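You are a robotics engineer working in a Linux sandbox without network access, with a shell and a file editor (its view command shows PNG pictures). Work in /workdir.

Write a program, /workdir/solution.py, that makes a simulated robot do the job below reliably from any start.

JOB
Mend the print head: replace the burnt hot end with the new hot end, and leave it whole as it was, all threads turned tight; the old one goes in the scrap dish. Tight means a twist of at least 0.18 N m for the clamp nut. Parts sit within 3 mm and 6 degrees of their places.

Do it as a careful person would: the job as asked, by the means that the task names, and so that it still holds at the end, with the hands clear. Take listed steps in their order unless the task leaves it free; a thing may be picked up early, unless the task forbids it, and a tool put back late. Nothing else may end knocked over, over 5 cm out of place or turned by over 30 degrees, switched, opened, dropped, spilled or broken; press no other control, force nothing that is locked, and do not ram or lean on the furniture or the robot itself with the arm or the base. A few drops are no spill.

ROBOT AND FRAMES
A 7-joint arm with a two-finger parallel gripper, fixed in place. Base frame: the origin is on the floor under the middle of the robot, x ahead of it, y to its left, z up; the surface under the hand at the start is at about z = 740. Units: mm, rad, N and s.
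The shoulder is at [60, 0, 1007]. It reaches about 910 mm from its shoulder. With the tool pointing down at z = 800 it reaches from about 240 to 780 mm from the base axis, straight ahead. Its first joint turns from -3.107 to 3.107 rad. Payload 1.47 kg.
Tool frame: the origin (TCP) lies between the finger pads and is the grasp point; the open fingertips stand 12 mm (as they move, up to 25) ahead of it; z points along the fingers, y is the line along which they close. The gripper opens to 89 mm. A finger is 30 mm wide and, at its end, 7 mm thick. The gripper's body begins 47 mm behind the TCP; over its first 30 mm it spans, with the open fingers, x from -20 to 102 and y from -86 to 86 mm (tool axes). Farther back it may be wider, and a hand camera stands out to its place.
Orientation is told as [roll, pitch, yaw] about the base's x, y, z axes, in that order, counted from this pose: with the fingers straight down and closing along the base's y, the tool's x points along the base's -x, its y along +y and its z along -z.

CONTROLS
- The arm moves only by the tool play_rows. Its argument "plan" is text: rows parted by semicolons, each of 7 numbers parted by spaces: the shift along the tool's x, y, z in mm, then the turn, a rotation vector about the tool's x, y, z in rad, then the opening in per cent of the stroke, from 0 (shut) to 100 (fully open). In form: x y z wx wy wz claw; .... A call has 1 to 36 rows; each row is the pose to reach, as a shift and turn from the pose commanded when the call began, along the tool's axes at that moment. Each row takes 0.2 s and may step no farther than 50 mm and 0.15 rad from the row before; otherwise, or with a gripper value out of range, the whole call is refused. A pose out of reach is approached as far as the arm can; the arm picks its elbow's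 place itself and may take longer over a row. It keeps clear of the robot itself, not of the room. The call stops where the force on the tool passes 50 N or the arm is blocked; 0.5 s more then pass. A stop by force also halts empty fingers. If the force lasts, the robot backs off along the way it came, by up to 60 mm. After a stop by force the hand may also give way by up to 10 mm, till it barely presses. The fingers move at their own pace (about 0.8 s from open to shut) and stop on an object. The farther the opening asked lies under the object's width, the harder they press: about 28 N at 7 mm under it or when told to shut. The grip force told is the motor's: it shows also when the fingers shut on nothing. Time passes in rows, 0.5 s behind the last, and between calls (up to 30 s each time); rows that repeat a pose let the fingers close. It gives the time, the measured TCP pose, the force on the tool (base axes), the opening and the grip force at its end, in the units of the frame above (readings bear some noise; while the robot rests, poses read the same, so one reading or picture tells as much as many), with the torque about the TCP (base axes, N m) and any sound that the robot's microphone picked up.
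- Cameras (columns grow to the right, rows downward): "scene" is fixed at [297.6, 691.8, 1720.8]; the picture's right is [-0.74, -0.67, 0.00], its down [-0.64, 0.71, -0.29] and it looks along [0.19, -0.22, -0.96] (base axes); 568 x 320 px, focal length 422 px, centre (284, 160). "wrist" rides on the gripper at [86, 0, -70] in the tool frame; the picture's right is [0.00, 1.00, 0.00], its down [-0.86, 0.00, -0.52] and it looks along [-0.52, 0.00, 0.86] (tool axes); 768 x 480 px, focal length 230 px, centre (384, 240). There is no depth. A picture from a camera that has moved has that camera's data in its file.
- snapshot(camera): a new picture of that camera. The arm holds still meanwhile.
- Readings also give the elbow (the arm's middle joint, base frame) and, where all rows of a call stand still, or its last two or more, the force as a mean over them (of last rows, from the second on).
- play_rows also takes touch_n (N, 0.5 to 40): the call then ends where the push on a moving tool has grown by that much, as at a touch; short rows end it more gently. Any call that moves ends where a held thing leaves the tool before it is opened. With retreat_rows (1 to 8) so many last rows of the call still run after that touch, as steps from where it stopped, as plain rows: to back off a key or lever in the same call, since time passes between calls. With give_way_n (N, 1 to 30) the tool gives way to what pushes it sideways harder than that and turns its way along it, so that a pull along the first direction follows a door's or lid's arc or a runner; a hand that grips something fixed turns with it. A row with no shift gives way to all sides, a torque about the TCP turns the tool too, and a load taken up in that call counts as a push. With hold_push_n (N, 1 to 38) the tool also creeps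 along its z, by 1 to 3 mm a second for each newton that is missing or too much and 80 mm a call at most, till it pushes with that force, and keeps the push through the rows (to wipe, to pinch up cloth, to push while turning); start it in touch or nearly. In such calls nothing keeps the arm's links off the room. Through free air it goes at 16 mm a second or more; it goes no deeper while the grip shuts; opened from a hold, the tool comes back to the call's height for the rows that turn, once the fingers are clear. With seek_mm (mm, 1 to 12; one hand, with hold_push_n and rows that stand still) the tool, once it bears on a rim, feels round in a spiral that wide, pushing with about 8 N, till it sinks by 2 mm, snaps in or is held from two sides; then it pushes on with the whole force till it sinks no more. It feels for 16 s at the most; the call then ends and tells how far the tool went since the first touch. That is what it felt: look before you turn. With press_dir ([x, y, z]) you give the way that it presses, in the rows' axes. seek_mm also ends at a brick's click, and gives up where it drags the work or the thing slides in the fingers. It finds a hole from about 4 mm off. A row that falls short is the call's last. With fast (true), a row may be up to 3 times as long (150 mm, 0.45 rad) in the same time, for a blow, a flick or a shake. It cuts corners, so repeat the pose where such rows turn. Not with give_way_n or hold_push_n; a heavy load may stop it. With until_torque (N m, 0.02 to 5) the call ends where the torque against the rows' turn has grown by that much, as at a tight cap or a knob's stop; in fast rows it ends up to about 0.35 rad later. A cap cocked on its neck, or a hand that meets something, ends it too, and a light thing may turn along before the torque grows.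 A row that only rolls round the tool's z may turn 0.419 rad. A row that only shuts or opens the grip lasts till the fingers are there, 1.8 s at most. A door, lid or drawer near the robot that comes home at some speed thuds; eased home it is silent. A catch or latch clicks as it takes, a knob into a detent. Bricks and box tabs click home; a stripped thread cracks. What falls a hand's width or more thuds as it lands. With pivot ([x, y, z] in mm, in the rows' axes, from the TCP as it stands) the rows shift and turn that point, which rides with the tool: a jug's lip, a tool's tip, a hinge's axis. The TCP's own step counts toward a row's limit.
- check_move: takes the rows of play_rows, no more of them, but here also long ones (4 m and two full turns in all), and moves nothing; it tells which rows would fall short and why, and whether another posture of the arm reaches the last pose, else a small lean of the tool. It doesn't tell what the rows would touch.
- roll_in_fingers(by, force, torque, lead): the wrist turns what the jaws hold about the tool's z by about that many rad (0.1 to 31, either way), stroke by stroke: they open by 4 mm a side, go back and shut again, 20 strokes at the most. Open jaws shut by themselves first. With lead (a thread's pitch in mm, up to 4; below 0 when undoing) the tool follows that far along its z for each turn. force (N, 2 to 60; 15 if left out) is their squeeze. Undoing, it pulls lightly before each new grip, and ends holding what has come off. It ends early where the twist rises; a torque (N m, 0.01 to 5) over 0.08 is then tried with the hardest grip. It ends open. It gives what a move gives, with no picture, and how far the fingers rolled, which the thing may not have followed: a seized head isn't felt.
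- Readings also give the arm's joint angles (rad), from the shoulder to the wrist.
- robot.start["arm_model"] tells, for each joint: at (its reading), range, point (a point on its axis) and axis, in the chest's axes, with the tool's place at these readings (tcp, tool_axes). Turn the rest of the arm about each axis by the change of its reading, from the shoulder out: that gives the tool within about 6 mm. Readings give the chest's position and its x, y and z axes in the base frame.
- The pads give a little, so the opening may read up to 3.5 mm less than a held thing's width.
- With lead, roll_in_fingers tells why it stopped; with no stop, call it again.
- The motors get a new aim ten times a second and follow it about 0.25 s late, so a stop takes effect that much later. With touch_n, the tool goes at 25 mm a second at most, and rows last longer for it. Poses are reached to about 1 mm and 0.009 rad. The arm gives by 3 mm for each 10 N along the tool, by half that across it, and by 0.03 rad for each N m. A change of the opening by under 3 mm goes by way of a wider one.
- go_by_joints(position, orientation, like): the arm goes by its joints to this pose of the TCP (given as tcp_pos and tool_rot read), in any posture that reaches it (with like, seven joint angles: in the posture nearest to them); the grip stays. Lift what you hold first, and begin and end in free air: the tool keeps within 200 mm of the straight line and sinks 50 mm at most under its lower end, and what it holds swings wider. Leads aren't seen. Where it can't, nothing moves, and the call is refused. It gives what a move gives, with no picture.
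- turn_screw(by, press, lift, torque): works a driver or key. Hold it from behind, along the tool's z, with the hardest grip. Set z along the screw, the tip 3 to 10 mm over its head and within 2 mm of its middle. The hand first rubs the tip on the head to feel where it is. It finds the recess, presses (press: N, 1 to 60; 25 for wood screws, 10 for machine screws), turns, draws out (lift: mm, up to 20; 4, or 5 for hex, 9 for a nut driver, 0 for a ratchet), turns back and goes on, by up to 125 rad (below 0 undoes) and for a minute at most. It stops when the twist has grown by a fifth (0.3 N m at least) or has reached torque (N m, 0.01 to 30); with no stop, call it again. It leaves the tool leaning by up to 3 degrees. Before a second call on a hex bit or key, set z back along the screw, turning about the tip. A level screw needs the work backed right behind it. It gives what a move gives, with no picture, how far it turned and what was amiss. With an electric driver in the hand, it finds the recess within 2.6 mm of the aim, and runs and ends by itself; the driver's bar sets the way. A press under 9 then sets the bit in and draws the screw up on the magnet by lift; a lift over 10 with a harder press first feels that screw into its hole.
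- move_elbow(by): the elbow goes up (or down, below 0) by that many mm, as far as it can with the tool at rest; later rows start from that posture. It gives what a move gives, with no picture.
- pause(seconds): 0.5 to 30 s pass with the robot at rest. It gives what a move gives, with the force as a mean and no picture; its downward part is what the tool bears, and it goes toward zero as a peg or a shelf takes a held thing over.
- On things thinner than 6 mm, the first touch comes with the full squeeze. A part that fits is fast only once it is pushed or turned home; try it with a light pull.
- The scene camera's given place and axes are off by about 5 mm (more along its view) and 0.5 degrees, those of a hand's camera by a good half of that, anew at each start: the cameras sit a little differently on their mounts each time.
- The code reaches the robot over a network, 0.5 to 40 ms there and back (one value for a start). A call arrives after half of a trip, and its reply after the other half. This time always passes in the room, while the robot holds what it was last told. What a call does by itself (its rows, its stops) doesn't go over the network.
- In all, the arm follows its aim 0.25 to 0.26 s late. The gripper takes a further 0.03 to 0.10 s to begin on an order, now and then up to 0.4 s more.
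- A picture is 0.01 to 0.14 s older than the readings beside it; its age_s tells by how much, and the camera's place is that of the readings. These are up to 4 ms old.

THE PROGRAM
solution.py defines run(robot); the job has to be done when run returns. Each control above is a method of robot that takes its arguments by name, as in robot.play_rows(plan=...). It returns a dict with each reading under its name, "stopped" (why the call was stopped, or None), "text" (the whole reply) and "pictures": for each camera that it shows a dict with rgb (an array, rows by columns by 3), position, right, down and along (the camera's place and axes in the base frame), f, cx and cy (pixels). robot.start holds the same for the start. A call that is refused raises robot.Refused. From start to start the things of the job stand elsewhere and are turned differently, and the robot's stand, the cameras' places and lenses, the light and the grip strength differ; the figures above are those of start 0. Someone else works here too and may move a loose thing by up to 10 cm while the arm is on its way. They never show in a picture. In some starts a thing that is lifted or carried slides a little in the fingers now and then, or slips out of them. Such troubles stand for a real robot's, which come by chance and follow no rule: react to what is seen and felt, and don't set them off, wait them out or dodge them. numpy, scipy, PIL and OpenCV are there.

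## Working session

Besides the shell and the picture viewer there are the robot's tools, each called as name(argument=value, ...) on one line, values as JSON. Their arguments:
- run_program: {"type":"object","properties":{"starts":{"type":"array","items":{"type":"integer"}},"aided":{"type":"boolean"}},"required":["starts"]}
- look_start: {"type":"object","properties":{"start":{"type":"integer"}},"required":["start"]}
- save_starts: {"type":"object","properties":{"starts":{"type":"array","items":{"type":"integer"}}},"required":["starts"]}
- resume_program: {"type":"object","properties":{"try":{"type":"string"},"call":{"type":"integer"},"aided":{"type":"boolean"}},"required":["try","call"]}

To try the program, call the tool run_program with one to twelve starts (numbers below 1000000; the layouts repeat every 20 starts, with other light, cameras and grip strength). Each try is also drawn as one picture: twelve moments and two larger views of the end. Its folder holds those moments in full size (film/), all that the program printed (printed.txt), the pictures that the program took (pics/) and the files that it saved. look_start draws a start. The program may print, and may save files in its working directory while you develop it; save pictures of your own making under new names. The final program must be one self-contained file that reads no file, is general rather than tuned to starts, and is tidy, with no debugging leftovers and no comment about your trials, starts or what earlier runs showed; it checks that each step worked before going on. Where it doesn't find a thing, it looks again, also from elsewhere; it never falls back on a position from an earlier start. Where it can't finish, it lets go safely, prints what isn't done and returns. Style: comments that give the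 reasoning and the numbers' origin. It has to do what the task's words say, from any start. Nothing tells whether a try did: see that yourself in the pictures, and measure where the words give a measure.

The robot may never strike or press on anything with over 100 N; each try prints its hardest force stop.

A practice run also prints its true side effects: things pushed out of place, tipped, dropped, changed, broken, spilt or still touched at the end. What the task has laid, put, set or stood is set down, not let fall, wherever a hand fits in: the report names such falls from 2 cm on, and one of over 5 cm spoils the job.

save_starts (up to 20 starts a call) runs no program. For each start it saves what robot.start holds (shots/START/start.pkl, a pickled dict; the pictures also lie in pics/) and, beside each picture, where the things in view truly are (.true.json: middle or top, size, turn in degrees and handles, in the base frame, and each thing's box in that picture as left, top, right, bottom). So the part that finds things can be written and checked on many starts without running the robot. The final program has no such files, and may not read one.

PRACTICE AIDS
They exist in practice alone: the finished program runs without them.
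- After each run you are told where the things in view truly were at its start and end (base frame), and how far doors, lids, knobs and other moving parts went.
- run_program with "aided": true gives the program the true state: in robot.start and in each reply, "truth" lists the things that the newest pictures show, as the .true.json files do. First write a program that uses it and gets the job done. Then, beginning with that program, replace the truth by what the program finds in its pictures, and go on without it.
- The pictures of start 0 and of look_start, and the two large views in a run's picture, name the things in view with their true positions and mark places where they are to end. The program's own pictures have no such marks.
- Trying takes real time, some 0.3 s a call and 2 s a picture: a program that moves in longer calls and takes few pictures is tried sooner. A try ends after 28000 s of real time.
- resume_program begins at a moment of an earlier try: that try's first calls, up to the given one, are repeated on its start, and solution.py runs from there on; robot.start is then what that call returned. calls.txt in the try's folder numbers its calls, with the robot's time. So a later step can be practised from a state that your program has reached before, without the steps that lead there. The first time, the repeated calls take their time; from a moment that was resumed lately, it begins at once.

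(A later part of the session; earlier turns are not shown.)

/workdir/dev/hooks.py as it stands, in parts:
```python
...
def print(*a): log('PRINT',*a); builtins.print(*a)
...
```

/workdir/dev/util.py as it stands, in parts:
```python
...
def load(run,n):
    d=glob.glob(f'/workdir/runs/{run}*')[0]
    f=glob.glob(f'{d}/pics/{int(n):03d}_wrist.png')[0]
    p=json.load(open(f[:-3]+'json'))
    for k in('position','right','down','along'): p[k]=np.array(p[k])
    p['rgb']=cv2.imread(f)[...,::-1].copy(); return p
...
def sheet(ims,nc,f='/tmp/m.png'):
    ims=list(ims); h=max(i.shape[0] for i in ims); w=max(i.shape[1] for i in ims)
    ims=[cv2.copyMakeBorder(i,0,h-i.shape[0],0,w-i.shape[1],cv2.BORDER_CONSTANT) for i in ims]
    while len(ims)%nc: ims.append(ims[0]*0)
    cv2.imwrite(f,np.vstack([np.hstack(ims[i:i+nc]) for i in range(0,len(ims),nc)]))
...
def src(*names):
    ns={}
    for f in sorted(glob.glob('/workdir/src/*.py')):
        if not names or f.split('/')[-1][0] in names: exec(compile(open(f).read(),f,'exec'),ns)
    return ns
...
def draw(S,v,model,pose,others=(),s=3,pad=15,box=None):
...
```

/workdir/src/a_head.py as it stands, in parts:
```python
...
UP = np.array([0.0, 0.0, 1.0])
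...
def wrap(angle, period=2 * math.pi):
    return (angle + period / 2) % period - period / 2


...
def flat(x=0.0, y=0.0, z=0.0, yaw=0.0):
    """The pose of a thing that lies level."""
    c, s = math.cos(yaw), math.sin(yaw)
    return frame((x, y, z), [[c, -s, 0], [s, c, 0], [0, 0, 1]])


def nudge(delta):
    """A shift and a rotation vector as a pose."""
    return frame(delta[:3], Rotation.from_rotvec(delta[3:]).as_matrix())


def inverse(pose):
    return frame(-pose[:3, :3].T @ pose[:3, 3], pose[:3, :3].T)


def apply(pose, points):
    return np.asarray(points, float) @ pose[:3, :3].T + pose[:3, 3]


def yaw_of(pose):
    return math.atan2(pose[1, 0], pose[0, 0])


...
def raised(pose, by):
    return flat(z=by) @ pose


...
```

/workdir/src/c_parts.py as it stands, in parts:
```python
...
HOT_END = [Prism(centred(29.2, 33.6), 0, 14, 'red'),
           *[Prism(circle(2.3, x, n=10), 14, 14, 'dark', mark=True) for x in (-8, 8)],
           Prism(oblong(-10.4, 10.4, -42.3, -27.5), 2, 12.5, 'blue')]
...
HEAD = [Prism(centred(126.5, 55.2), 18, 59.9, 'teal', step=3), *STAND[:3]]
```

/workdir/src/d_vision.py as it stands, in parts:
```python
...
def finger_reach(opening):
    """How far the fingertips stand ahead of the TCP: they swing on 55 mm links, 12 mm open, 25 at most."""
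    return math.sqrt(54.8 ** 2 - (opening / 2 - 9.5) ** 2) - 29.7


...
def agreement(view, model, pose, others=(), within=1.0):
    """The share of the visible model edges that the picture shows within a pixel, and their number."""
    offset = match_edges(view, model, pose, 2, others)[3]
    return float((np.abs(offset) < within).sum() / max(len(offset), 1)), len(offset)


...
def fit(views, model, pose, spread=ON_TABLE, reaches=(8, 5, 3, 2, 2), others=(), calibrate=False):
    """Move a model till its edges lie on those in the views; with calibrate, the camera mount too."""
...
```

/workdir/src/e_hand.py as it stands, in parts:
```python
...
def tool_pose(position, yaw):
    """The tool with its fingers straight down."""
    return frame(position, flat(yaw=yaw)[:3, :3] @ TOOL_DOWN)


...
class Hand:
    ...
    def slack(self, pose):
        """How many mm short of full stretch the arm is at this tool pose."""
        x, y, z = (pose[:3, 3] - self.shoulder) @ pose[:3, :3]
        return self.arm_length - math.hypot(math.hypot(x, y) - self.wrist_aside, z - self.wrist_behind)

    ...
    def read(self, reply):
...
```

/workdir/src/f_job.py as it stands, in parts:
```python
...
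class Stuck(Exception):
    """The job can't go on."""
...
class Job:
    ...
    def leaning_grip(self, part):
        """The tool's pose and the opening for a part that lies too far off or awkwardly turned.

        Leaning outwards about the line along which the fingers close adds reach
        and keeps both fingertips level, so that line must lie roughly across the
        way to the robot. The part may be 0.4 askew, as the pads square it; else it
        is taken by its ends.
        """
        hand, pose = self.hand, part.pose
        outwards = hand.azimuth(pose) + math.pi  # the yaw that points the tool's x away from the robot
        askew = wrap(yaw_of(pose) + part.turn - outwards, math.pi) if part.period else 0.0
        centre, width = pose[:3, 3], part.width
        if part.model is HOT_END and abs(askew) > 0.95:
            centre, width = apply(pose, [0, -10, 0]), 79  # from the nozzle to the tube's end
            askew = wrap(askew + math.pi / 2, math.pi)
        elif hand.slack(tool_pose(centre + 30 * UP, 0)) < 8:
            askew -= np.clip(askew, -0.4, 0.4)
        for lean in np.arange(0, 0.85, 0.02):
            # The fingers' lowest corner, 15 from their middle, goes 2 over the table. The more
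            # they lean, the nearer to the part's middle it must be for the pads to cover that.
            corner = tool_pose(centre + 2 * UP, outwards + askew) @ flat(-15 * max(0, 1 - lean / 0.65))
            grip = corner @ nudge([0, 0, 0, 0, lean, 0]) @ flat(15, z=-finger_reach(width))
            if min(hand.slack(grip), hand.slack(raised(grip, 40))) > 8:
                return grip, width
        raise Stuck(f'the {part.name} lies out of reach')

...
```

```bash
        turned = self.stroke(1, 1.8, regrip=False)
        while turned + 2 * WRIST_SWING < 2 * math.pi * (THREAD - 0.3):
            turned += self.stroke(1, 1.2)
        self.tighten(nut)

    def tighten(self, nut):
        hand = self.hand
        hand.grip(34)
        hand.go(hand.upright([*hand.aim[:2, 3], self.nut_level], -0.5))
        for _ in range(5):
            reply = hand.resync(self.robot.roll_in_fingers(by=31, force=15, lead=1, torque=TWIST))
            hand.asked = hand.opening
            if reply['stopped']:
                break
        if 'torque asked for' not in str(reply['stopped']):
            raise Stuck(f'the {nut.name} does not come tight')

    # ------------------------------------------------------------------ steps

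    def attempt(self, step, *arguments):
        """Do a step, and begin it again after a mishap."""
        for _ in range(8):
            try:
                if self.held:
                    self.park(self.held)
                return step(*arguments)
            except Mishap as mishap:
                print(f'Trying again: {mishap}.')
        raise Stuck('the same step keeps going wrong')

    def steps(self):
        yield 'find the print head', self.survey
        for part in (self.cowl, self.fan, *self.nuts, self.bar):
            yield f'take off the {part.name}', self.take_off, part
        yield 'put the burnt hot end into the scrap dish', self.scrap
        for part in (self.new, self.bar, *self.nuts, self.fan, self.cowl):
            yield f'fit the {part.name}', self.put_on, part

    def withdraw(self):
        """Leave with empty, open fingers well above the work."""
        hand = self.hand
        try:
            if self.held:
                self.park(self.held)
        except (Stuck, Mishap) as trouble:
            print(f'While setting down: {trouble}.')
        hand.fly(hand.aim, self.table + 200, FULL_OPEN)


def run(robot):
    job = Job(robot)
    steps = list(job.steps())
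    try:
        while steps:
            job.attempt(*steps[0][1:])
            steps.pop(0)
        print('The new hot end is in, the head is whole and tight, and the burnt one is in the scrap dish.')
    except (Stuck, robot.Refused) as trouble:
        print(f'Stopped: {trouble}. Not done: {"; ".join(step[0] for step in steps)}.')
    job.withdraw()
E
cat > dev/hooks.py <<'E'

# ---- development logging
import builtins, time as _time, traceback as _tb
_LOG=open('log.txt','w')
_T0=_time.time()
_J=[None]
def log(*a): builtins.print(f'[{_J[0].hand.reply["t"]:.0f}|{_time.time()-_T0:.0f}]' if _J[0] else '',*a,file=_LOG,flush=True)
def print(*a): log('PRINT',*a); builtins.print(*a)
np.set_printoptions(precision=2,suppress=True,linewidth=200)
def desc(p): return 'None' if p is None else f'{p[:3,3]} y{math.degrees(yaw_of(p)):.1f} t{math.degrees(tilt_of(p)):.1f}'
def extra(rep): return ' | '.join(l[:150] for l in rep['text'].split('\n') if not l.startswith(('t:','tcp_pos','tool_rot','contact_force','chest','elbow','joint','grasp','opening','mean','ft_'))).replace('the force on the tool changed by as much as was asked; the commanded pose now lies on the row\'s line, as far along as the tool got','touch')[:260]
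_N=[0]; _TR=[[]]; _VIEWS=[]
class _Rob:
    def __init__(s,r): s.r=r; s.start=r.start; s.Refused=r.Refused
    def __getattr__(s,n):
        f=getattr(s.r,n)
        def g(**k):
            rep=f(**k); _N[0]+=1
            if n=='snapshot': _TR[0]=rep.get('truth',[])
            elif n!='check_move':
                e=extra(rep)
                if e or VERBOSE: log(f'   #{_N[0]} {n}',{a:b for a,b in k.items() if a not in('plan','like','position','orientation')},rep['tcp_pos'],'F',rep.get('mean force',rep['contact_force']),'T',rep['ft_torque'][2],'o',rep['opening'],'q7',rep['joint angles'][6],e)
            return rep
        return g
VERBOSE=False
_init=Job.__init__
def _i(s,r): _init(s,_Rob(r)); _J[0]=s
Job.__init__=_i
_look=Hand.look
def _l(s):
    v=_look(s); v.n=_N[0]
    import pickle; _VIEWS.append(dict(n=v.n,tool=s.pose,opening=s.opening,mount=s.mount,truth=_TR[0],held=_J[0].held and _J[0].held.name,grasp=_J[0].grasp,places={t.name:(_J[0].place_of(t) if _J[0].stand.pose is not None else None) for t in _J[0].things})); pickle.dump(_VIEWS,open('views.pkl','wb'))
    return v
Hand.look=_l
_NAMES={'stand':'print head stand','cowl':'fan cowl','fan':'cooling fan','first nut':'clamp nut','second nut':'clamp nut'}
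def truth_of(thing,near):
    c=[t for t in _TR[0] if t['name']==_NAMES.get(thing.name,thing.name) and 'centre' in t]
    if not c: return ''
    t=min(c,key=lambda t:np.linalg.norm(np.array(t['centre'][:2])-near[:2,3])); p=np.array(t['centre'],float)
    if 'hot' in thing.name: y=math.radians(t['yaw']); p[:2]+=10*np.array([-math.sin(y),math.cos(y)])
    p[2]-={'stand':25.5,'cowl':21,'fan':5,'clamp bar':8,'scrap dish':14}.get(thing.name,7)
    return f'TRUE {p} y{t["yaw"]} t{t["tilt"]}'
_measure=Job.measure
def _m(s,view,thing,guess,spread=ON_TABLE):
    r=_measure(s,view,thing,guess,spread); o=s.others(thing)
    p=r if r is not None else fit([view],thing.model,guess,spread,others=o); a=agreement(view,thing.model,p,o)
    x=''
    if thing is s.held:
        q=fit([view],thing.model,guess,(5,5,5,0.1,0.1,0.1),others=o); d=inverse(guess)@q
        x=f' inhand6 {d[:3,3]} {np.degrees(Rotation.from_matrix(d[:3,:3]).as_rotvec())} {agreement(view,thing.model,q,o)[0]:.2f}'
    log(f'  pic{view.n} {thing.name}',desc(p),f'd{(inverse(guess)@p)[:2,3]} ag {a[0]:.2f}/{a[1]}','' if r is not None else 'REJECTED',truth_of(thing,p),x); return r
Job.measure=_m
def _trace(name,after=None):
    f=getattr(Job,name)
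    def g(s,*a,**k):
        log(f'#{_N[0]}',name,*[x.name for x in a if isinstance(x,Thing)])
        r=f(s,*a,**k)
        if after: log('  ->',name,after(s,r,*a))
        return r
    setattr(Job,name,g)
for _n in('take_off','put_on','scrap','search','park','unscrew','screw_on','tighten','insert'):
    if hasattr(Job,_n): _trace(_n)
_trace('spot_head',lambda s,r,*a:desc(r))
_trace('study_head',lambda s,r,*a:f'{r} {desc(s.stand.pose)} mount {s.hand.mount[:3,3]} {1000*Rotation.from_matrix(s.hand.mount[:3,:3]).as_rotvec()}')
_trace('pick_out',lambda s,r,v,t,*a:f'{r} {desc(t.pose)} {agreement(v,t.model,t.pose,s.others(t)) if r else ""}')
_hos=Job.height_over_seat
def _h(s,part):
    e=inverse(s.stand.pose@part.seat)@s.place_of(part); log('   over seat',desc(e),'F',s.hand.force); return _hos(s,part)
Job.height_over_seat=_h
_stroke=Job.stroke
def _s(s,*a,**k):
    r=_stroke(s,*a,**k); h=s.hand; log(f'   stroke {r:.2f}',h.pose[:3,3],'F',h.force,'T',h.reply['ft_torque'][2],'o',h.opening,'q7',h.wrist); return r
Job.stroke=_s
_run=run
def run(robot):
    try: _run(robot)
    except Exception: log(_tb.format_exc()); builtins.print(_tb.format_exc()[-600:])
    j=_J[0]
    if j.free is not None: cv2.imwrite('free.png',(j.free[::-1]*255).astype(np.uint8))
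    log('end')
E
cat > dev/build.sh <<'E'
#!/bin/sh
# build.sh [extra dev files]
cd /workdir && cat src/*.py dev/hooks.py "$@" > solution.py && python3 -m py_compile solution.py && (python3 -m pyflakes solution.py 2>/dev/null | head)
E
chmod +x dev/build.sh
cat > dev/y1.py <<'E'
def _steps(self):
    yield 'find the print head', self.survey
    def fetch():
        self.pick_up(self.new); self.park(self.new); self.measure(self.hand.look(),self.new,self.new.pose)
    yield 'fetch', fetch
    for part in (self.cowl, self.fan):
        yield f'take off the {part.name}', self.take_off, part
    for part in (self.fan, self.cowl):
        yield f'fit the {part.name}', self.put_on, part
Job.steps=_steps
E
dev/build.sh dev/y1.py
cat > dev/t7.py <<'E'
from util import *
import pickle,time,types
S=src(); globals().update(S)
for i in range(20):
    s=pickle.load(open(f'/workdir/shots/{i}/start.pkl','rb'))
    T={}
    for c in('scene','wrist'):
        for t in json.load(open(f'/workdir/shots/{i}/pics/000_{c}.true.json'))['things']: T[t['name']]=t
    j=Job(types.SimpleNamespace(start=s)); h=j.hand
    t0=time.time(); p=j.spot_head(View(s['pictures']['wrist'],h.mount,h.pose,h.opening))
    st=T['print head stand']; j.stand.pose=flat(*st['centre'][:2],740,math.radians(st['yaw']))
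    n=T['new hot end']; j.new.pose=flat(*n['centre'][:2],740,math.radians(n['yaw']))@flat(y=10)
    g,w,o,f=j.grip_for(j.new)
    print(i,None if p is None else (round(gap(p,j.stand.pose)),round(math.degrees(wrap(yaw_of(p)-yaw_of(j.stand.pose))))),f'{time.time()-t0:.1f}s',round(h.arm_length,1),round(h.wrist_aside,1),round(h.wrist_behind,1),g[:3,3].round(),round(math.degrees(tilt_of(g))),w,f,round(h.wrist_angle(g),2),[round(h.slack(j.grip_for(p)[0])) for p in j.nuts])
E
cd dev && python3 t7.py
```

```text
0 (5, 0) 1.5s 648.8 76.0 246.8 [648. 585. 764.] 39 79 False 0.5 [62, 140]
1 (1, 0) 1.1s 648.8 76.0 246.8 [537. 299. 772.] 0 30 True 1.12 [226, 279]
2 (3, 0) 1.1s 648.9 75.9 246.8 [526. 242. 772.] 0 30 True -2.4 [172, 174]
3 (4, 0) 0.9s 648.8 76.0 246.8 [474. -39. 772.] 0 30 True 0.13 [131, 152]
4 (2, 0) 1.0s 648.8 76.1 246.8 [499. 557. 767.] 0 30 False 0.22 [150, 165]
5 (9, 0) 0.9s 648.8 76.0 246.8 [627. 375. 772.] 0 30 True 1.96 [8, 32]
6 (5, 0) 1.0s 648.8 76.1 246.8 [727. 319. 760.] 7 79 False 0.6 [220, 190]
7 (2, 0) 0.9s 648.8 76.0 246.8 [681.  85. 772.] 0 30 True 1.36 [266, 265]
8 (4, 0) 1.0s 648.8 76.0 246.8 [520.  60. 772.] 0 30 True 2.45 [41, 103]
9 (2, 0) 0.9s 648.8 76.0 246.8 [568. 220. 772.] 0 30 True 1.54 [251, 223]
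10 (2, 0) 0.9s 648.8 76.0 246.8 [772. 412. 771.] 29 30 False -0.05 [172, 178]
11 (5, 0) 0.9s 648.9 76.1 246.8 [632. 104. 772.] 0 30 True 0.11 [283, 292]
12 (1, 0) 0.9s 648.9 76.0 246.8 [535. 385. 772.] 0 30 True 0.58 [232, 243]
13 (4, 0) 0.8s 648.8 76.0 246.8 [586. 411. 772.] 0 30 True -2.18 [90, 136]
14 (3, 0) 1.0s 648.8 75.9 246.8 [661. 179. 772.] 0 30 True 0.25 [33, 120]
15 (9, 0) 0.9s 648.8 76.0 246.8 [528. 266. 772.] 0 30 True -0.11 [205, 263]
16 (4, 0) 0.9s 648.9 75.9 246.8 [726. 312. 768.] 6 30 False 0.25 [221, 190]
17 None 0.9s 648.8 75.9 246.8 [550. 206. 772.] 0 30 True -0.11 [32, 51]
18 None 1.0s 648.8 76.0 246.8 [479. 155. 772.] 0 30 True 2.38 [58, 112]
19 (6, 0) 0.9s 648.9 76.0 246.8 [639. 408. 772.] 0 30 True -1.17 [143, 206]
```

```bash
cd /workdir && python3 - <<'E'
s=open('src/f_job.py').read()
a=s.index("        askew = wrap(yaw_of(pose) + part.turn - outwards"); b=s.index("        raise Stuck(f'the {part.name} lies out of reach')")
s=s[:a]+'''        askew = wrap(yaw_of(pose) + part.turn - outwards, math.pi) if part.period else 0.0
        allowed = 0.4 if hand.slack(tool_pose(pose[:3, 3] + 30 * UP, 0)) < 8 else 0.0
        holds = [(pose[:3, 3], askew - np.clip(askew, -allowed, allowed), part.width, 0.7)]
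        if part.model is HOT_END:  # 79 from the nozzle to the tube's end
            holds.append((apply(pose, [0, -10, 0]), wrap(askew + math.pi / 2, math.pi), 79, 0.85))
        for centre, turn, width, most in holds:
            for lean in np.arange(0, most, 0.02):
                # The fingers' lowest corner, 15 from their middle, goes 2 over the table. The more
                # they lean, the nearer to the part's middle it must be for the pads to cover that.
                corner = tool_pose(centre + 2 * UP, outwards + turn) @ flat(-15 * max(0, 1 - lean / 0.65))
                grip = corner @ nudge([0, 0, 0, 0, lean, 0]) @ flat(15, z=-finger_reach(width))
                if min(hand.slack(grip), hand.slack(raised(grip, 40))) > 8:
                    return grip, width
'''+s[b:]
open('src/f_job.py','w').write(s)
E
dev/build.sh dev/y1.py; cd dev; python3 t7.py | grep False
```

```text
0 (5, 0) 0.9s 648.8 76.0 246.8 [648. 585. 764.] 39 79 False 0.5 [62, 140]
4 (2, 0) 0.9s 648.8 76.1 246.8 [499. 557. 767.] 0 30 False 0.22 [150, 165]
6 (5, 0) 0.9s 648.8 76.1 246.8 [724. 309. 768.] 6 30 False -0.58 [220, 190]
10 (2, 0) 0.9s 648.8 76.0 246.8 [772. 412. 771.] 29 30 False -0.05 [172, 178]
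16 (4, 0) 0.9s 648.9 75.9 246.8 [726. 312. 768.] 6 30 False 0.25 [221, 190]
```

run_program(starts=[0,10,17,6], aided=true)

```text
start 0: the program ran to its end; ended at 165 s after 112 calls; force stops 0; side effects: none; picture: runs/013_start0/film.png
truly, at the start (base frame, mm): print head stand middle [444.0, 488.0, 765.0], turned -101.0 degrees; new hot end middle [647.0, 585.0, 747.0], turned -164.0 degrees; clamp bar middle [444.0, 488.0, 780.0], turned -101.0 degrees; cooling fan middle [444.0, 488.0, 785.0], turned -101.0 degrees; fan cowl middle [444.0, 488.0, 779.0], turned -101.0 degrees; burnt hot end middle [434.0, 489.0, 765.0], turned -101.0 degrees; dish top [494.0, 288.0, 744.0], turned -131.0 degrees
truly, at the end (base frame, mm): print head stand middle [443.0, 488.0, 765.0], turned -101.0 degrees; new hot end middle [296.0, 443.0, 747.0], turned 140.0 degrees; clamp bar middle [444.0, 488.0, 780.0], turned -101.0 degrees; cooling fan middle [443.0, 488.0, 785.0], turned -101.0 degrees; fan cowl middle [443.0, 488.0, 779.0], turned -101.0 degrees; burnt hot end middle [434.0, 489.0, 765.0], turned -101.0 degrees; dish top [494.0, 288.0, 744.0], turned -131.0 degrees; scrap dish middle [494.0, 288.0, 754.0], turned -131.0 degrees; print head leaflet middle [656.0, 219.0, 873.0], turned -136.0 degrees; short spacer middle [675.0, 753.0, 745.0], turned -135.0 degrees; short spacer middle [711.0, 718.0, 745.0], turned -135.0 degrees; long spacer middle [746.0, 683.0, 751.0], turned -135.0 degrees; thumb nut middle [785.0, 644.0, 747.0], turned -135.0 degrees; pillar middle [710.0, 789.0, 757.0], turned -135.0 degrees; pillar middle [746.0, 753.0, 757.0], turned -135.0 degrees; pillar middle [781.0, 718.0, 757.0], turned -135.0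 degrees
The new hot end is in, the head is whole and tight, and the burnt one is in the scrap dish.

start 10: the program ran to its end; ended at 181 s after 131 calls; force stops 0; side effects: none; picture: runs/013_start10/film.png
truly, at the start (base frame, mm): print head stand middle [570.0, 192.0, 765.0], turned -73.0 degrees; new hot end middle [768.0, 405.0, 747.0], turned -34.0 degrees; cooling fan middle [570.0, 192.0, 785.0], turned -73.0 degrees; fan cowl middle [570.0, 192.0, 779.0], turned -73.0 degrees; burnt hot end middle [561.0, 189.0, 765.0], turned -73.0 degrees; dish top [724.0, 49.0, 744.0], turned -93.0 degrees; short spacer middle [545.0, 510.0, 745.0], turned -90.0 degrees
truly, at the end (base frame, mm): print head stand middle [570.0, 192.0, 765.0], turned -73.0 degrees; new hot end middle [450.0, 95.0, 747.0], turned -105.0 degrees; clamp bar middle [570.0, 192.0, 780.0], turned -73.0 degrees; cooling fan middle [570.0, 192.0, 785.0], turned -73.0 degrees; fan cowl middle [570.0, 192.0, 779.0], turned -73.0 degrees; burnt hot end middle [561.0, 189.0, 765.0], turned -73.0 degrees; dish top [724.0, 49.0, 744.0], turned -93.0 degrees; scrap dish middle [724.0, 49.0, 754.0], turned -93.0 degrees; print head leaflet middle [905.0, 103.0, 873.0], turned -90.0 degrees; short spacer middle [595.0, 510.0, 745.0], turned -90.0 degrees; short spacer middle [545.0, 510.0, 745.0], turned -90.0 degrees; long spacer middle [645.0, 510.0, 751.0], turned -90.0 degrees; thumb nut middle [700.0, 510.0, 747.0], turned -90.0 degrees; pillar middle [595.0, 560.0, 757.0], turned -90.0 degrees; pillar middle [545.0, 560.0, 757.0], turned -90.0 degrees; pillar middle [645.0, 560.0, 757.0], turned -90.0 degrees
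Trying again: the new hot end sits badly in the fingers.
The new hot end is in, the head is whole and tight, and the burnt one is in the scrap dish.

start 17: the program ran to its end; ended at 151 s after 106 calls; force stops 0; side effects: none; picture: runs/013_start17/film.png
truly, at the start (base frame, mm): print head stand middle [720.0, 162.0, 765.0], turned -89.0 degrees; new hot end middle [541.0, 201.0, 747.0], turned -61.0 degrees; cooling fan middle [720.0, 162.0, 785.0], turned -89.0 degrees; fan cowl middle [720.0, 162.0, 779.0], turned -89.0 degrees; burnt hot end middle [710.0, 162.0, 765.0], turned -89.0 degrees; dish top [766.0, -72.0, 744.0], turned -56.0 degrees; scrap dish middle [766.0, -72.0, 754.0], turned -56.0 degrees
truly, at the end (base frame, mm): print head stand middle [720.0, 162.0, 765.0], turned -89.0 degrees; new hot end middle [574.0, 144.0, 747.0], turned -81.0 degrees; clamp bar middle [720.0, 162.0, 780.0], turned -89.0 degrees; cooling fan middle [719.0, 162.0, 785.0], turned -89.0 degrees; fan cowl middle [720.0, 162.0, 779.0], turned -90.0 degrees; burnt hot end middle [710.0, 162.0, 765.0], turned -89.0 degrees; dish top [766.0, -72.0, 744.0], turned -56.0 degrees; print head leaflet middle [955.0, 6.0, 873.0], turned -89.0 degrees; scrap dish middle [766.0, -72.0, 754.0], turned -56.0 degrees; long spacer middle [695.0, 410.0, 751.0], turned -90.0 degrees; thumb nut middle [750.0, 410.0, 747.0], turned -90.0 degrees; short spacer middle [645.0, 410.0, 745.0], turned -90.0 degrees; short spacer middle [595.0, 410.0, 745.0], turned -90.0 degrees; pillar middle [695.0, 460.0, 757.0], turned -90.0 degrees; pillar middle [745.0, 460.0, 757.0], turned -90.0 degrees; pillar middle [645.0, 460.0, 757.0], turned -90.0 degrees
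The new hot end is in, the head is whole and tight, and the burnt one is in the scrap dish.

start 6: the program ran to its end; ended at 134 s after 88 calls; force stops 0; side effects: none; picture: runs/013_start6/film.png
truly, at the start (base frame, mm): print head stand middle [573.0, 46.0, 765.0], turned -65.0 degrees; new hot end middle [726.0, 319.0, 747.0], turned 171.0 degrees; cooling fan middle [573.0, 46.0, 785.0], turned -65.0 degrees; fan cowl middle [573.0, 46.0, 779.0], turned -65.0 degrees; burnt hot end middle [564.0, 42.0, 765.0], turned -65.0 degrees; dish top [747.0, -16.0, 744.0], turned -103.0 degrees; scrap dish middle [747.0, -16.0, 754.0], turned -103.0 degrees
truly, at the end (base frame, mm): print head stand middle [573.0, 46.0, 765.0], turned -65.0 degrees; new hot end middle [726.0, 319.0, 747.0], turned 171.0 degrees; cooling fan middle [573.0, 46.0, 785.0], turned -65.0 degrees; fan cowl middle [573.0, 46.0, 779.0], turned -65.0 degrees; burnt hot end middle [564.0, 42.0, 765.0], turned -65.0 degrees; dish top [747.0, -16.0, 744.0], turned -103.0 degrees
Stopped: the print head is nowhere to be seen. Not done: find the print head; fetch; take off the cowl; take off the fan; fit the fan; fit the cowl.
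```

```bash
ls /workdir/runs
```

```text
002_start1
003_start1
004_start1
005_start1
006_start1
007_start1
008_start1
009_start1
010_start1
011_start1
012_start1
013_start0
013_start10
013_start17
013_start6
```

```bash
cd /workdir && cut -c1-230 runs/013_start0/log.txt; echo; grep -v "^\[.*#[0-9]* \(park\|take\|put\)" runs/013_start10/log.txt | head -30 | cut -c1-230; echo; cut -c1-200 runs/013_start6/log.txt | head -20
```

```text
[1|1] #1 spot_head
[1|2]   -> spot_head [448.45 486.94 740.  ] y-101.0 t0.0
[1|2] #1 study_head
[23|22] #17 pick_out scrap dish
[23|23]   -> pick_out True [493.89 287.85 740.  ] y47.8 t0.0 (0.8859649122807017, 114)
[23|23] #17 pick_out new hot end
[23|26]   -> pick_out True [650.04 576.34 740.  ] y-162.5 t0.0 (0.9487179487179487, 78)
[23|26]   -> study_head True [443.37 487.72 740.  ] y-101.3 t0.0 mount [ 1.12 -1.75 -0.52] [ 4.86 -0.58  4.41]
[35|33]   pic20 new hot end [649.91 576.9  740.  ] y-163.7 t0.0 d[-0.05 -0.56] ag 0.90/142  TRUE [649.76 575.39 740.  ] y-164.0 t0 
[38|36]   pic24 new hot end [650.04 577.44 740.  ] y-162.7 t0.0 d[-0.28 -0.48] ag 0.87/142  TRUE [649.92 576.44 740.  ] y-163.0 t0 
[38|36] #24 park new hot end
[48|47]    #29 play_rows {'touch_n': 3} [291.9, 445.3, 763.1] F [-0.4, -0.1, 1.1] T -0.03 o 78.8 q7 1.817 stopped in row 7: touch
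[64|56]   pic35 new hot end [290.43 435.88 740.  ] y-174.5 t0.0 d[ 0.92 -0.26] ag 0.86/142  TRUE [291.05 435.05 740.  ] y-174.0 t0 
[67|59]   pic39 new hot end [290.92 436.06 740.  ] y-174.5 t0.0 d[-0.51 -0.13] ag 0.87/87  TRUE [291.05 435.05 740.  ] y-174.0 t0 
[67|59] #39 park new hot end
[74|69]    #44 play_rows {'touch_n': 3} [289.7, 435.4, 772.9] F [0.5, 0.1, 0.5] T -0.03 o 30.1 q7 -2.244 stopped in row 7: touch
[78|72]   pic47 new hot end [290.61 435.33 740.  ] y139.6 t0.0 d[0.33 0.79] ag 0.67/142  TRUE [289.57 435.34 740.  ] y140.0 t0 
[78|72] #47 take_off cowl
[84|77]   pic51 stand [443.47 487.65 740.  ] y-101.3 t0.0 d[0.05 0.11] ag 0.94/205  TRUE [444.  488.  739.5] y-101.0 t0 
[84|77]   pic51 cowl [443.45 487.63 758.  ] y-101.3 t0.0 d[ 0.02 -0.01] ag 0.99/148  TRUE [444. 488. 758.] y-101.0 t0 
[89|83]    #55 play_rows {} [444.2, 487.2, 838.0] F [-0.4, 0.3, -1.7] T 0.03 o 55.4 q7 -0.159 heard: pop
[91|83] #55 park cowl
[98|93]    #60 play_rows {'touch_n': 3} [335.6, 324.2, 776.9] F [0.4, -0.6, 0.2] T -0.01 o 55.4 q7 -0.134 stopped in row 8: touch
[103|97]   pic63 cowl [335.33 323.27 740.  ] y-103.8 t0.0 d[0.45 0.06] ag 0.99/148  TRUE [335. 324. 740.] y-104.0 t0 
[103|97] #63 take_off fan
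[106|100]   pic66 stand [444.06 486.81 740.  ] y-101.2 t0.0 d[0.71 0.74] ag 0.99/203  TRUE [443.  488.  739.5] y-101.0 t0 
[106|100]   pic66 fan [444.24 486.73 780.  ] y-101.3 t0.0 d[0.05 0.2 ] ag 0.79/110  TRUE [444. 488. 780.] y-101.0 t0 
[111|104] #70 park fan
[118|115]    #75 play_rows {'touch_n': 3} [319.7, 548.6, 767.0] F [-0.5, 0.3, 0.3] T -0.01 o 39.8 q7 -0.086 stopped in row 8: touch
[122|118]   pic78 fan [319.51 549.59 740.  ] y-88.0 t0.0 d[-1.87  0.2 ] ag 1.00/110  TRUE [320. 550. 740.] y-88.0 t0 
[122|118] #78 put_on fan
[126|121]   pic81 fan [319.93 549.48 740.  ] y-88.1 t0.0 d[0.13 0.41] ag 0.97/110  TRUE [320. 550. 740.] y-88.0 t0 
[129|124]   pic85 fan [319.28 549.64 740.  ] y-88.0 t0.0 d[-0.18 -0.64] ag 1.00/70  TRUE [319. 550. 740.] y-88.0 t0 
[129|124] #85 insert fan
[133|130]   pic88 stand [443.59 487.34 740.  ] y-101.3 t0.0 d[-0.43 -0.56] ag 0.99/178  TRUE [443.  488.  739.5] y-101.0 t0 
[133|130]   pic88 fan [444.31 486.55 792.8 ] y-101.0 t0.2 d[0.22 0.41] ag 0.77/70  TRUE [444. 487. 793.] y-101.0 t0  inhand6 [-2.76  0.34  2.63] [1.7  1.27 2.64] 0.71
[134|134]    #90 play_rows {'touch_n': 6} [443.7, 488.5, 806.4] F [0.4, -0.6, 1.0] T -0.01 o 40.0 q7 -0.134 stopped in row 10: touch
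[137|134]    over seat [-0.61 -0.16 -0.3 ] y0.2 t0.2 F [ 0.4 -0.6  1. ]
[140|138]   pic94 stand [443.33 487.41 740.  ] y-101.3 t0.0 d[-0.01 -0.27] ag 1.00/202  TRUE [443.  488.  739.5] y-101.0 t0 
[140|138]   pic94 fan [443.44 487.76 780.  ] y-101.0 t0.0 d[-0.37  0.04] ag 0.79/110  TRUE [443. 488. 780.] y-101.0 t0 
[140|138] #94 put_on cowl
[144|141]   pic97 cowl [335.75 323.9  740.  ] y-103.8 t0.0 d[-0.71  0.26] ag 0.97/148  TRUE [335. 324. 740.] y-104.0 t0 
[148|145]   pic101 cowl [335.07 323.17 740.  ] y-104.0 t0.0 d[ 0.88 -0.49] ag 0.89/122  TRUE [335. 324. 740.] y-104.0 t0 
[148|145] #101 insert cowl
[151|150]   pic104 stand [444.02 487.8  740.  ] y-101.2 t0.0 d[-0.52  0.6 ] ag 0.91/91  TRUE [443.  488.  739.5] y-101.0 t0 
[151|150]   pic104 cowl [444.18 487.71 799.6 ] y-101.1 t0.1 d[-0.29  0.65] ag 0.79/126  TRUE [444. 488. 800.] y-101.0 t0  inhand6 [-0.26  0.41 -0.6 ] [-0.09  0.07  0.12] 0.96
[157|157]    #107 play_rows {'touch_n': 6} [443.3, 486.5, 795.6] F [-2.0, -2.2, -0.2] T 0.02 o 55.6 q7 -0.119 heard: snap | stopped in row 9: touch
[159|157]    over seat [ 0.75 -0.54  0.1 ] y0.1 t0.0 F [-2.  -2.2 -0.2]
[163|162]   pic111 stand [443.49 486.92 740.  ] y-101.3 t0.0 d[ 0.97 -0.35] ag 0.99/204  TRUE [443.  488.  739.5] y-101.0 t0 
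[163|162]   pic111 cowl [443.85 486.78 758.  ] y-100.8 t0.0 d[0.06 0.38] ag 0.92/148  TRUE [443. 488. 758.] y-101.0 t0 
[163|162] PRINT The new hot end is in, the head is whole and tight, and the burnt one is in the scrap dish.
[165|163] end

[2|1] #1 spot_head
[2|2]   -> spot_head [568.51 193.09 740.  ] y-73.2 t0.0
[2|2] #1 study_head
[24|22] #17 pick_out scrap dish
[24|23]   -> pick_out True [725.58  48.26 740.  ] y88.8 t0.0 (0.8947368421052632, 114)
[24|23] #17 pick_out new hot end
[24|27]   -> pick_out True [774.38 412.85 740.  ] y-34.1 t0.0 (0.795774647887324, 142)
[24|27]   -> study_head True [570.35 191.98 740.  ] y-72.8 t0.0 mount [-0.05  0.25 -7.57] [-2.58 -0.76 -3.31]
[35|34]   pic20 new hot end [773.92 412.55 740.  ] y-33.2 t0.0 d[-0.2  -0.51] ag 0.82/142  TRUE [773.59 413.29 740.  ] y-34.0 t0 
[38|37]   pic24 new hot end [775.22 412.88 740.  ] y-55.8 t0.0 d[0.45 1.26] ag 0.33/105 REJECTED TRUE [770.29 410.59 740.  ] y-56.0 t0 
[40|38] PRINT Trying again: the new hot end sits badly in the fingers.
[41|39]   pic27 new hot end [772.41 411.76 740.  ] y-29.8 t0.0 d[-0.84 -1.49] ag 0.25/142 REJECTED TRUE [770.29 410.59 740.  ] y-56.0 t0 
[41|39] #27 search new hot end
[41|41]    #28 play_rows {} [718.1, 394.4, 938.2] F [-1.0, 0.3, -0.5] T 0.0 o 88.7 q7 -0.71 out of reach, approached as far as the arm can: row 11 (row 11: the arm is stretched; short by 3.0 mm and 0.07 rad)
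[43|43]    #29 play_rows {} [711.8, 392.3, 936.4] F [0.0, 0.5, 0.0] T -0.01 o 88.7 q7 -0.764 out of reach, approached as far as the arm can: row 1 (row 1: the arm is stretched; short by 4.0 mm and 0.07 rad)
[44|44] #30 pick_out new hot end
[44|47]   -> pick_out True [770.69 409.38 740.  ] y-55.2 t0.0 (0.8943661971830986, 142)
[56|54]   pic34 new hot end [770.76 409.78 740.  ] y-56.3 t0.0 d[-0.28  0.29] ag 0.85/142  TRUE [770.29 410.59 740.  ] y-56.0 t0 
[60|57]   pic38 new hot end [770.24 409.37 740.  ] y-59.2 t0.0 d[ 0.09 -0.66] ag 0.84/105  TRUE [770.57 410.15 740.  ] y-59.0 t0 
[68|69]    #43 play_rows {'touch_n': 3} [456.4, 91.2, 772.6] F [-0.8, -0.8, 0.1] T 0.01 o 29.7 q7 0.75 stopped in row 7: touch
[77|75]   pic48 new hot end [458.56  90.85 740.  ] y-105.0 t0.0 d[1.04 0.5 ] ag 0.88/142  TRUE [458.66  90.41 740.  ] y-105.0 t0 
[80|78]   pic52 new hot end [458.42  90.84 740.  ] y-105.2 t0.0 d[ 0.05 -0.14] ag 0.80/88  TRUE [458.66  90.41 740.  ] y-105.0 t0 
[86|86]    #56 play_rows {'touch_n': 3} [459.1, 91.8, 771.6] F [-0.6, 0.1, -0.4] T 0.0 o 29.8 q7 0.824 stopped in row 8: touch
[90|89]   pic59 new hot end [458.88  92.13 740.  ] y-105.1 t0.0 d[-0.28  0.47] ag 0.90/142  TRUE [459.66  92.41 740.  ] y-105.0 t0 
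[95|93]   pic62 stand [570.28 191.94 740.  ] y-72.8 t0.0 d[ 0.02 -0.08] ag 0.88/206  TRUE [570.  192.  739.5] y-73.0 t0 
[95|93]   pic62 cowl [570.47 192.2  758.  ] y-72.9 t0.0 d[-0.19  0.26] ag 0.96/148  TRUE [570. 192. 758.] y-73.0 t0 
[99|99]    #66 play_rows {} [571.0, 191.8, 837.4] F [-0.1, -0.8, -0.7] T 0.01 o 55.7 q7 -1.0 heard: pop
[108|108]    #71 play_rows {'touch_n': 3} [394.9, 229.9, 784.9] F [0.0, -0.3, 0.1] T 0.01 o 55.7 q7 -0.929 stopped in row 4: touch
[112|110]   pic74 cowl [394.3  230.68 740.  ] y-58.9 t0.0 d[ 1.09 -0.71] ag 1.00/148  TRUE [394. 231. 740.] y-59.0 t0 
[115|114]   pic77 stand [570.32 192.37 740.  ] y-72.7 t0.0 d[-0.4   0.16] ag 0.99/201  TRUE [570.  192.  739.5] y-73.0 t0 

[6|3] #1 spot_head
[6|4]   -> spot_head [571.54  50.36 740.  ] y-65.1 t0.0
[6|4] #1 study_head
[29|24]   -> study_head False None mount [0. 0. 0.] [0. 0. 0.]
[34|28] #20 spot_head
[34|29]   -> spot_head [574.49  49.07 740.  ] y-64.9 t0.0
[34|29] #20 study_head
[54|46]   -> study_head False None mount [0. 0. 0.] [0. 0. 0.]
[62|52] #40 spot_head
[62|53]   -> spot_head [570.59  42.49 740.  ] y-64.8 t0.0
[62|53] #40 study_head
[87|73]   -> study_head False None mount [0. 0. 0.] [0. 0. 0.]
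[92|77] #60 spot_head
[92|78]   -> spot_head [573.46  47.52 740.  ] y-64.8 t0.0
[92|78] #60 study_head
[113|95]   -> study_head False None mount [0. 0. 0.] [0. 0. 0.]
[121|101] #80 spot_head
[121|102]   -> spot_head None
[126|106] #83 spot_head
[126|107]   -> spot_head None
```

```bash
cd /workdir && sed -n '33,200p' runs/013_start10/log.txt | cut -c1-230; echo;  grep -v "^\[.*#[0-9]* \(park\|take\|put\)" runs/013_start17/log.txt | cut -c1-230
```

```text
[112|110]   pic74 cowl [394.3  230.68 740.  ] y-58.9 t0.0 d[ 1.09 -0.71] ag 1.00/148  TRUE [394. 231. 740.] y-59.0 t0 
[112|110] #74 take_off fan
[115|114]   pic77 stand [570.32 192.37 740.  ] y-72.7 t0.0 d[-0.4   0.16] ag 0.99/201  TRUE [570.  192.  739.5] y-73.0 t0 
[115|114]   pic77 fan [570.4  192.07 780.  ] y-72.7 t0.0 d[ 0.3  -0.01] ag 0.88/110  TRUE [570. 192. 780.] y-73.0 t0 
[119|118] #81 park fan
[126|127]    #86 play_rows {'touch_n': 3} [522.3, 33.6, 766.7] F [-0.5, -0.4, -0.1] T -0.05 o 40.2 q7 -0.929 stopped in row 8: touch
[130|130]   pic89 fan [522.53  31.84 740.  ] y-89.4 t0.0 d[0.14 0.18] ag 0.96/110  TRUE [522.  32. 740.] y-90.0 t0 
[130|130] #89 put_on fan
[134|133]   pic92 fan [522.32  31.94 740.  ] y-89.6 t0.0 d[-0.1  -0.21] ag 1.00/110  TRUE [522.  32. 740.] y-90.0 t0 
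[138|136]   pic96 fan [522.17  31.96 740.  ] y-89.7 t0.0 d[-0.01 -0.15] ag 0.93/72  TRUE [522.  32. 740.] y-90.0 t0 
[138|136] #96 insert fan
[142|141]   pic99 stand [570.08 192.15 740.  ] y-72.7 t0.0 d[ 0.13 -0.29] ag 0.92/181  TRUE [570.  192.  739.5] y-73.0 t0 
[142|141]   pic99 fan [567.57 192.48 795.3 ] y-72.7 t0.1 d[-0.26 -0.46] ag 0.93/72  TRUE [567. 192. 795.] y-73.0 t0  inhand6 [-0.23 -0.39 -0.03] [0.29 0.   0.28] 0.92
[143|145]    #101 play_rows {'touch_n': 6} [567.8, 191.8, 813.8] F [0.3, 0.4, -0.3] T 0.02 o 40.1 q7 -0.993 stopped in row 7: touch
[145|145]    over seat [-0.44 -1.87  7.8 ] y-0.1 t0.2 F [ 0.3  0.4 -0.3]
[146|147]   pic103 stand [570.45 192.19 740.  ] y-72.7 t0.0 d[0.08 0.36] ag 0.91/183  TRUE [570.  192.  739.5] y-73.0 t0 
[146|147]   pic103 fan [567.45 191.05 793.7 ] y-72.4 t0.0 d[-0.44  0.15] ag 0.86/80  TRUE [567. 191. 794.] y-73.0 t0  inhand6 [-0.26  0.14 -0.18] [-0.04 -0.18  0.29] 0.85
[147|149]    #105 play_rows {'touch_n': 6} [570.9, 193.0, 813.9] F [-0.1, -0.3, 1.0] T 0.02 o 40.1 q7 -1.0 stopped in row 6: touch
[148|149]    over seat [-0.7   1.14  7.9 ] y0.4 t0.0 F [-0.1 -0.3  1. ]
[149|151]   pic107 stand [570.5  192.35 740.  ] y-72.7 t0.0 d[-0.14  0.1 ] ag 0.90/178  TRUE [570.  192.  739.5] y-73.0 t0 
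[149|151]   pic107 fan [571.53 192.29 793.8 ] y-72.1 t0.1 d[-0.2   0.18] ag 0.87/82  TRUE [571. 192. 794.] y-72.0 t0  inhand6 [-0.48  0.18  0.31] [-0.05  0.05  0.35] 0.87
[150|155]    #109 play_rows {'touch_n': 6} [570.3, 192.4, 805.9] F [0.3, -0.5, 1.1] T 0.01 o 40.1 q7 -0.983 stopped in row 10: touch
[153|155]    over seat [-0.21  0.29 -0.1 ] y-0.2 t0.1 F [ 0.3 -0.5  1.1]
[156|160]   pic113 stand [570.25 192.2  740.  ] y-72.7 t0.0 d[ 0.07 -0.28] ag 0.97/204  TRUE [570.  192.  739.5] y-73.0 t0 
[156|160]   pic113 fan [570.72 192.44 780.  ] y-72.6 t0.0 d[-0.09  0.52] ag 0.82/110  TRUE [570. 192. 780.] y-73.0 t0 
[156|160] #113 put_on cowl
[160|162]   pic116 cowl [394.18 230.69 740.  ] y-59.0 t0.0 d[-0.08 -0.1 ] ag 1.00/148  TRUE [394. 231. 740.] y-59.0 t0 
[164|165]   pic120 cowl [394.43 230.92 740.  ] y-59.1 t0.0 d[-0.06  0.34] ag 0.92/121  TRUE [394. 231. 740.] y-59.0 t0 
[164|165] #120 insert cowl
[168|170]   pic123 stand [570.24 192.55 740.  ] y-72.9 t0.0 d[-0.34  0.09] ag 0.82/103  TRUE [570.  192.  739.5] y-73.0 t0 
[168|170]   pic123 cowl [571.82 192.67 800.3 ] y-72.7 t0.2 d[-0.28  0.45] ag 0.86/121  TRUE [571. 192. 800.] y-73.0 t0  inhand6 [-0.31  0.54  0.01] [ 0.11 -0.13  0.2 ] 0.85
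[173|177]    #126 play_rows {'touch_n': 6} [570.0, 191.1, 796.3] F [1.7, -0.9, -2.6] T -0.04 o 55.2 q7 -0.983 heard: snap | stopped in row 9: touch
[175|177]    over seat [ 0.57 -0.38  0.2 ] y-0.1 t0.1 F [ 1.7 -0.9 -2.6]
[179|181]   pic130 stand [570.29 191.81 740.  ] y-72.8 t0.0 d[ 0.72 -0.17] ag 0.89/194  TRUE [570.  192.  739.5] y-73.0 t0 
[179|181]   pic130 cowl [570.59 192.24 758.  ] y-72.8 t0.0 d[-0.32  0.41] ag 0.97/148  TRUE [570. 192. 758.] y-73.0 t0 
[179|181] PRINT The new hot end is in, the head is whole and tight, and the burnt one is in the scrap dish.
[181|182] end

[2|1] #1 spot_head
[2|3]   -> spot_head None
[5|7] #4 spot_head
[5|7]   -> spot_head [719.96 163.29 740.  ] y-89.4 t0.0
[5|7] #4 study_head
[26|26] #20 pick_out scrap dish
[26|28]   -> pick_out True [767.18 -73.82 740.  ] y123.5 t0.0 (0.9912280701754386, 114)
[26|28] #20 pick_out new hot end
[26|30]   -> pick_out True [549.61 204.18 740.  ] y-61.1 t0.0 (0.9507042253521126, 142)
[26|30]   -> study_head True [720.4  161.93 740.  ] y-89.4 t0.0 mount [-0.1   1.05  1.09] [-1.1  -0.62 -1.53]
[36|37]   pic23 new hot end [549.61 204.18 740.  ] y-61.1 t0.0 d[0. 0.] ag 0.00/142 REJECTED TRUE [595.51 242.09 740.  ] y-72.0 t0 
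[36|37] #23 search new hot end
[40|41] #26 pick_out new hot end
[40|44]   -> pick_out True [595.07 241.2  740.  ] y-72.0 t0.0 (0.9366197183098591, 142)
[53|51]   pic30 new hot end [594.92 240.77 740.  ] y-72.1 t0.0 d[ 0.37 -0.27] ag 0.96/142  TRUE [595.51 242.09 740.  ] y-72.0 t0 
[56|54]   pic34 new hot end [596.03 240.36 740.  ] y-71.9 t0.0 d[0.73 0.92] ag 0.89/109  TRUE [595.51 241.09 740.  ] y-72.0 t0 
[63|63]    #39 play_rows {'touch_n': 3} [583.2, 145.7, 773.2] F [0.2, -0.7, 0.7] T -0.03 o 30.4 q7 -0.239 stopped in row 8: touch
[67|66]   pic42 new hot end [584.1  144.83 740.  ] y-80.8 t0.0 d[ 1.04 -0.48] ag 0.96/142  TRUE [583.88 145.56 740.  ] y-81.0 t0 
[71|69]   pic45 stand [720.43 162.05 740.  ] y-89.4 t0.0 d[-0.12  0.04] ag 0.99/205  TRUE [720.  162.  739.5] y-89.0 t0 
[71|69]   pic45 cowl [720.51 162.04 758.  ] y-89.5 t0.0 d[0.01 0.08] ag 0.99/148  TRUE [720. 162. 758.] y-89.0 t0 
[75|75]    #49 play_rows {} [721.3, 161.9, 837.7] F [1.0, -0.3, -0.9] T 0.01 o 55.8 q7 -1.48 heard: pop
[84|85]    #54 play_rows {'touch_n': 3} [576.7, 34.2, 778.5] F [-0.4, -0.5, 0.3] T 0.0 o 55.8 q7 -1.567 stopped in row 8: touch
[89|87]   pic57 cowl [577.79  34.61 740.  ] y-99.3 t0.0 d[-0.89  1.27] ag 1.00/148  TRUE [577.  35. 740.] y-99.0 t0 
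[92|90]   pic60 stand [720.57 161.82 740.  ] y-89.4 t0.0 d[0.24 0.14] ag 0.98/202  TRUE [720.  162.  739.5] y-89.0 t0 
[92|90]   pic60 fan [720.77 162.23 780.  ] y-89.5 t0.0 d[-0.41  0.21] ag 0.66/110  TRUE [720. 162. 780.] y-89.0 t0 
[103|104]    #69 play_rows {'touch_n': 3} [644.8, 307.8, 766.6] F [0.6, -0.3, 1.1] T 0.0 o 40.1 q7 -1.47 stopped in row 8: touch
[107|106]   pic72 fan [644.74 306.74 740.  ] y-75.4 t0.0 d[-0.69  0.54] ag 0.93/110  TRUE [644. 307. 740.] y-75.0 t0 
[111|109]   pic75 fan [644.96 306.56 740.  ] y-75.5 t0.0 d[0.23 0.16] ag 0.96/110  TRUE [644. 307. 740.] y-75.0 t0 
[115|113]   pic79 fan [645.99 307.32 740.  ] y-75.1 t0.0 d[-0.47  1.18] ag 0.97/72  TRUE [645. 307. 740.] y-75.0 t0 
[115|113] #79 insert fan
[119|118]   pic82 stand [720.59 162.02 740.  ] y-89.4 t0.0 d[-0.2   0.02] ag 0.96/181  TRUE [720.  162.  739.5] y-89.0 t0 
[119|118]   pic82 fan [720.43 161.31 794.8 ] y-89.4 t0.2 d[0.12 0.58] ag 0.70/91  TRUE [719. 161. 795.] y-89.0 t0  inhand6 [ 0.48  0.62 -0.38] [ 1.24 -0.73  0.95] 0.76
[120|123]    #84 play_rows {'touch_n': 6} [719.3, 161.1, 806.4] F [1.4, 2.1, 0.9] T -0.04 o 39.9 q7 -1.473 stopped in row 11: touch
[123|123]    over seat [ 0.17 -0.51 -0.1 ] y-0.0 t0.2 F [1.4 2.1 0.9]
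[126|128]   pic88 stand [720.7  161.87 740.  ] y-89.4 t0.0 d[0.15 0.11] ag 0.99/203  TRUE [720.  162.  739.5] y-89.0 t0 
[126|128]   pic88 fan [720.44 161.61 780.  ] y-89.3 t0.0 d[ 0.25 -0.26] ag 0.66/110  TRUE [719. 162. 780.] y-89.0 t0 
[130|131]   pic91 cowl [577.74  34.53 740.  ] y-99.3 t0.0 d[ 0.09 -0.03] ag 1.00/148  TRUE [577.  35. 740.] y-99.0 t0 
[134|135]   pic95 cowl [579.68  34.47 740.  ] y-98.4 t0.0 d[-0.25  1.92] ag 0.62/133  TRUE [579.  35. 740.] y-99.0 t0 
[134|135] #95 insert cowl
[137|140]   pic98 stand [720.78 161.84 740.  ] y-89.2 t0.0 d[0.03 0.08] ag 0.97/86  TRUE [720.  162.  739.5] y-89.0 t0 
[137|140]   pic98 cowl [720.5  161.77 800.  ] y-89.8 t0.2 d[0.09 0.01] ag 0.84/134  TRUE [720. 162. 800.] y-90.0 t0  inhand6 [ 0.26 -0.03 -0.59] [-0.02 -0.28 -0.42] 0.95
[143|149]    #101 play_rows {'touch_n': 6} [719.6, 161.4, 796.8] F [1.9, 1.3, -2.9] T 0.0 o 55.7 q7 -1.463 heard: snap | stopped in row 9: touch
[145|149]    over seat [-0.3 -0.2  0.2] y0.2 t0.0 F [ 1.9  1.3 -2.9]
[149|154]   pic105 stand [720.23 161.96 740.  ] y-89.4 t0.0 d[-0.12 -0.54] ag 0.98/195  TRUE [720.  162.  739.5] y-89.0 t0 
[149|154]   pic105 cowl [720.42 161.98 758.  ] y-89.5 t0.0 d[-0.02  0.19] ag 0.99/148  TRUE [720. 162. 758.] y-90.0 t0 
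[149|154] PRINT The new hot end is in, the head is whole and tight, and the burnt one is in the scrap dish.
[151|155] end
```

```bash
cd /workdir && cat >> dev/util.py <<'E'
import pickle
def views(S,run):
    d=glob.glob(f'/workdir/runs/{run}')[0]; out={}
    for r in pickle.load(open(d+'/views.pkl','rb')):
        p=load(run,r['n']); v=S['View'](p,r['mount'],r['tool'],r['opening']); v.rec=r; out[r['n']]=v
    return out
E
sed -i "s#d=glob.glob(f'/workdir/runs/{run}\*')\[0\]#d=sorted(glob.glob(f'/workdir/runs/{run}*'))[0]#" dev/util.py
cat > dev/t8.py <<'E'
from util import *
S=src(); globals().update(S)
np.set_printoptions(precision=2,suppress=True,linewidth=150)
V=views(S,'013_start6'); vs=list(V.values())[:5]; print(list(V)[:8])
head=flat(573,46,740,math.radians(-65))
for v in vs:
    p=fit([v],HEAD,head,reaches=(12,8,5,3,2,2)); print(p[:3,3],agreement(v,HEAD,p,within=1.5))
head=fit(vs,HEAD,head,reaches=(10,8,5,3,2,2),calibrate=True); m=inverse(vs[0].told)@vs[0].pose
print(head[:3,3],m[:3,3],[agreement(v,HEAD,head) for v in vs])
sheet([draw(S,v,HEAD,head,s=4 if i<2 else 2) for i,v in enumerate(vs)]+[cv2.resize(vs[0].rgb[...,::-1].astype(np.uint8),None,fx=0.7,fy=0.7)],3)
E
cd dev; python3 t8.py
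```

```text
Traceback (most recent call last):
  File "/workdir/dev/t8.py", line 4, in <module>
    V=views(S,'013_start6'); vs=list(V.values())[:5]; print(list(V)[:8])
  File "/workdir/dev/util.py", line 51, in views
    p=load(run,r['n']); v=S['View'](p,r['mount'],r['tool'],r['opening']); v.rec=r; out[r['n']]=v
  File "/workdir/dev/util.py", line 4, in load
    f=glob.glob(f'{d}/pics/{int(n):03d}_wrist.png')[0]
      ~~~~~~~~~~~~~~~~~~~~~~~~~~~~~~~~~~~~~~~~~~~~~^^^
IndexError: list index out of range
```

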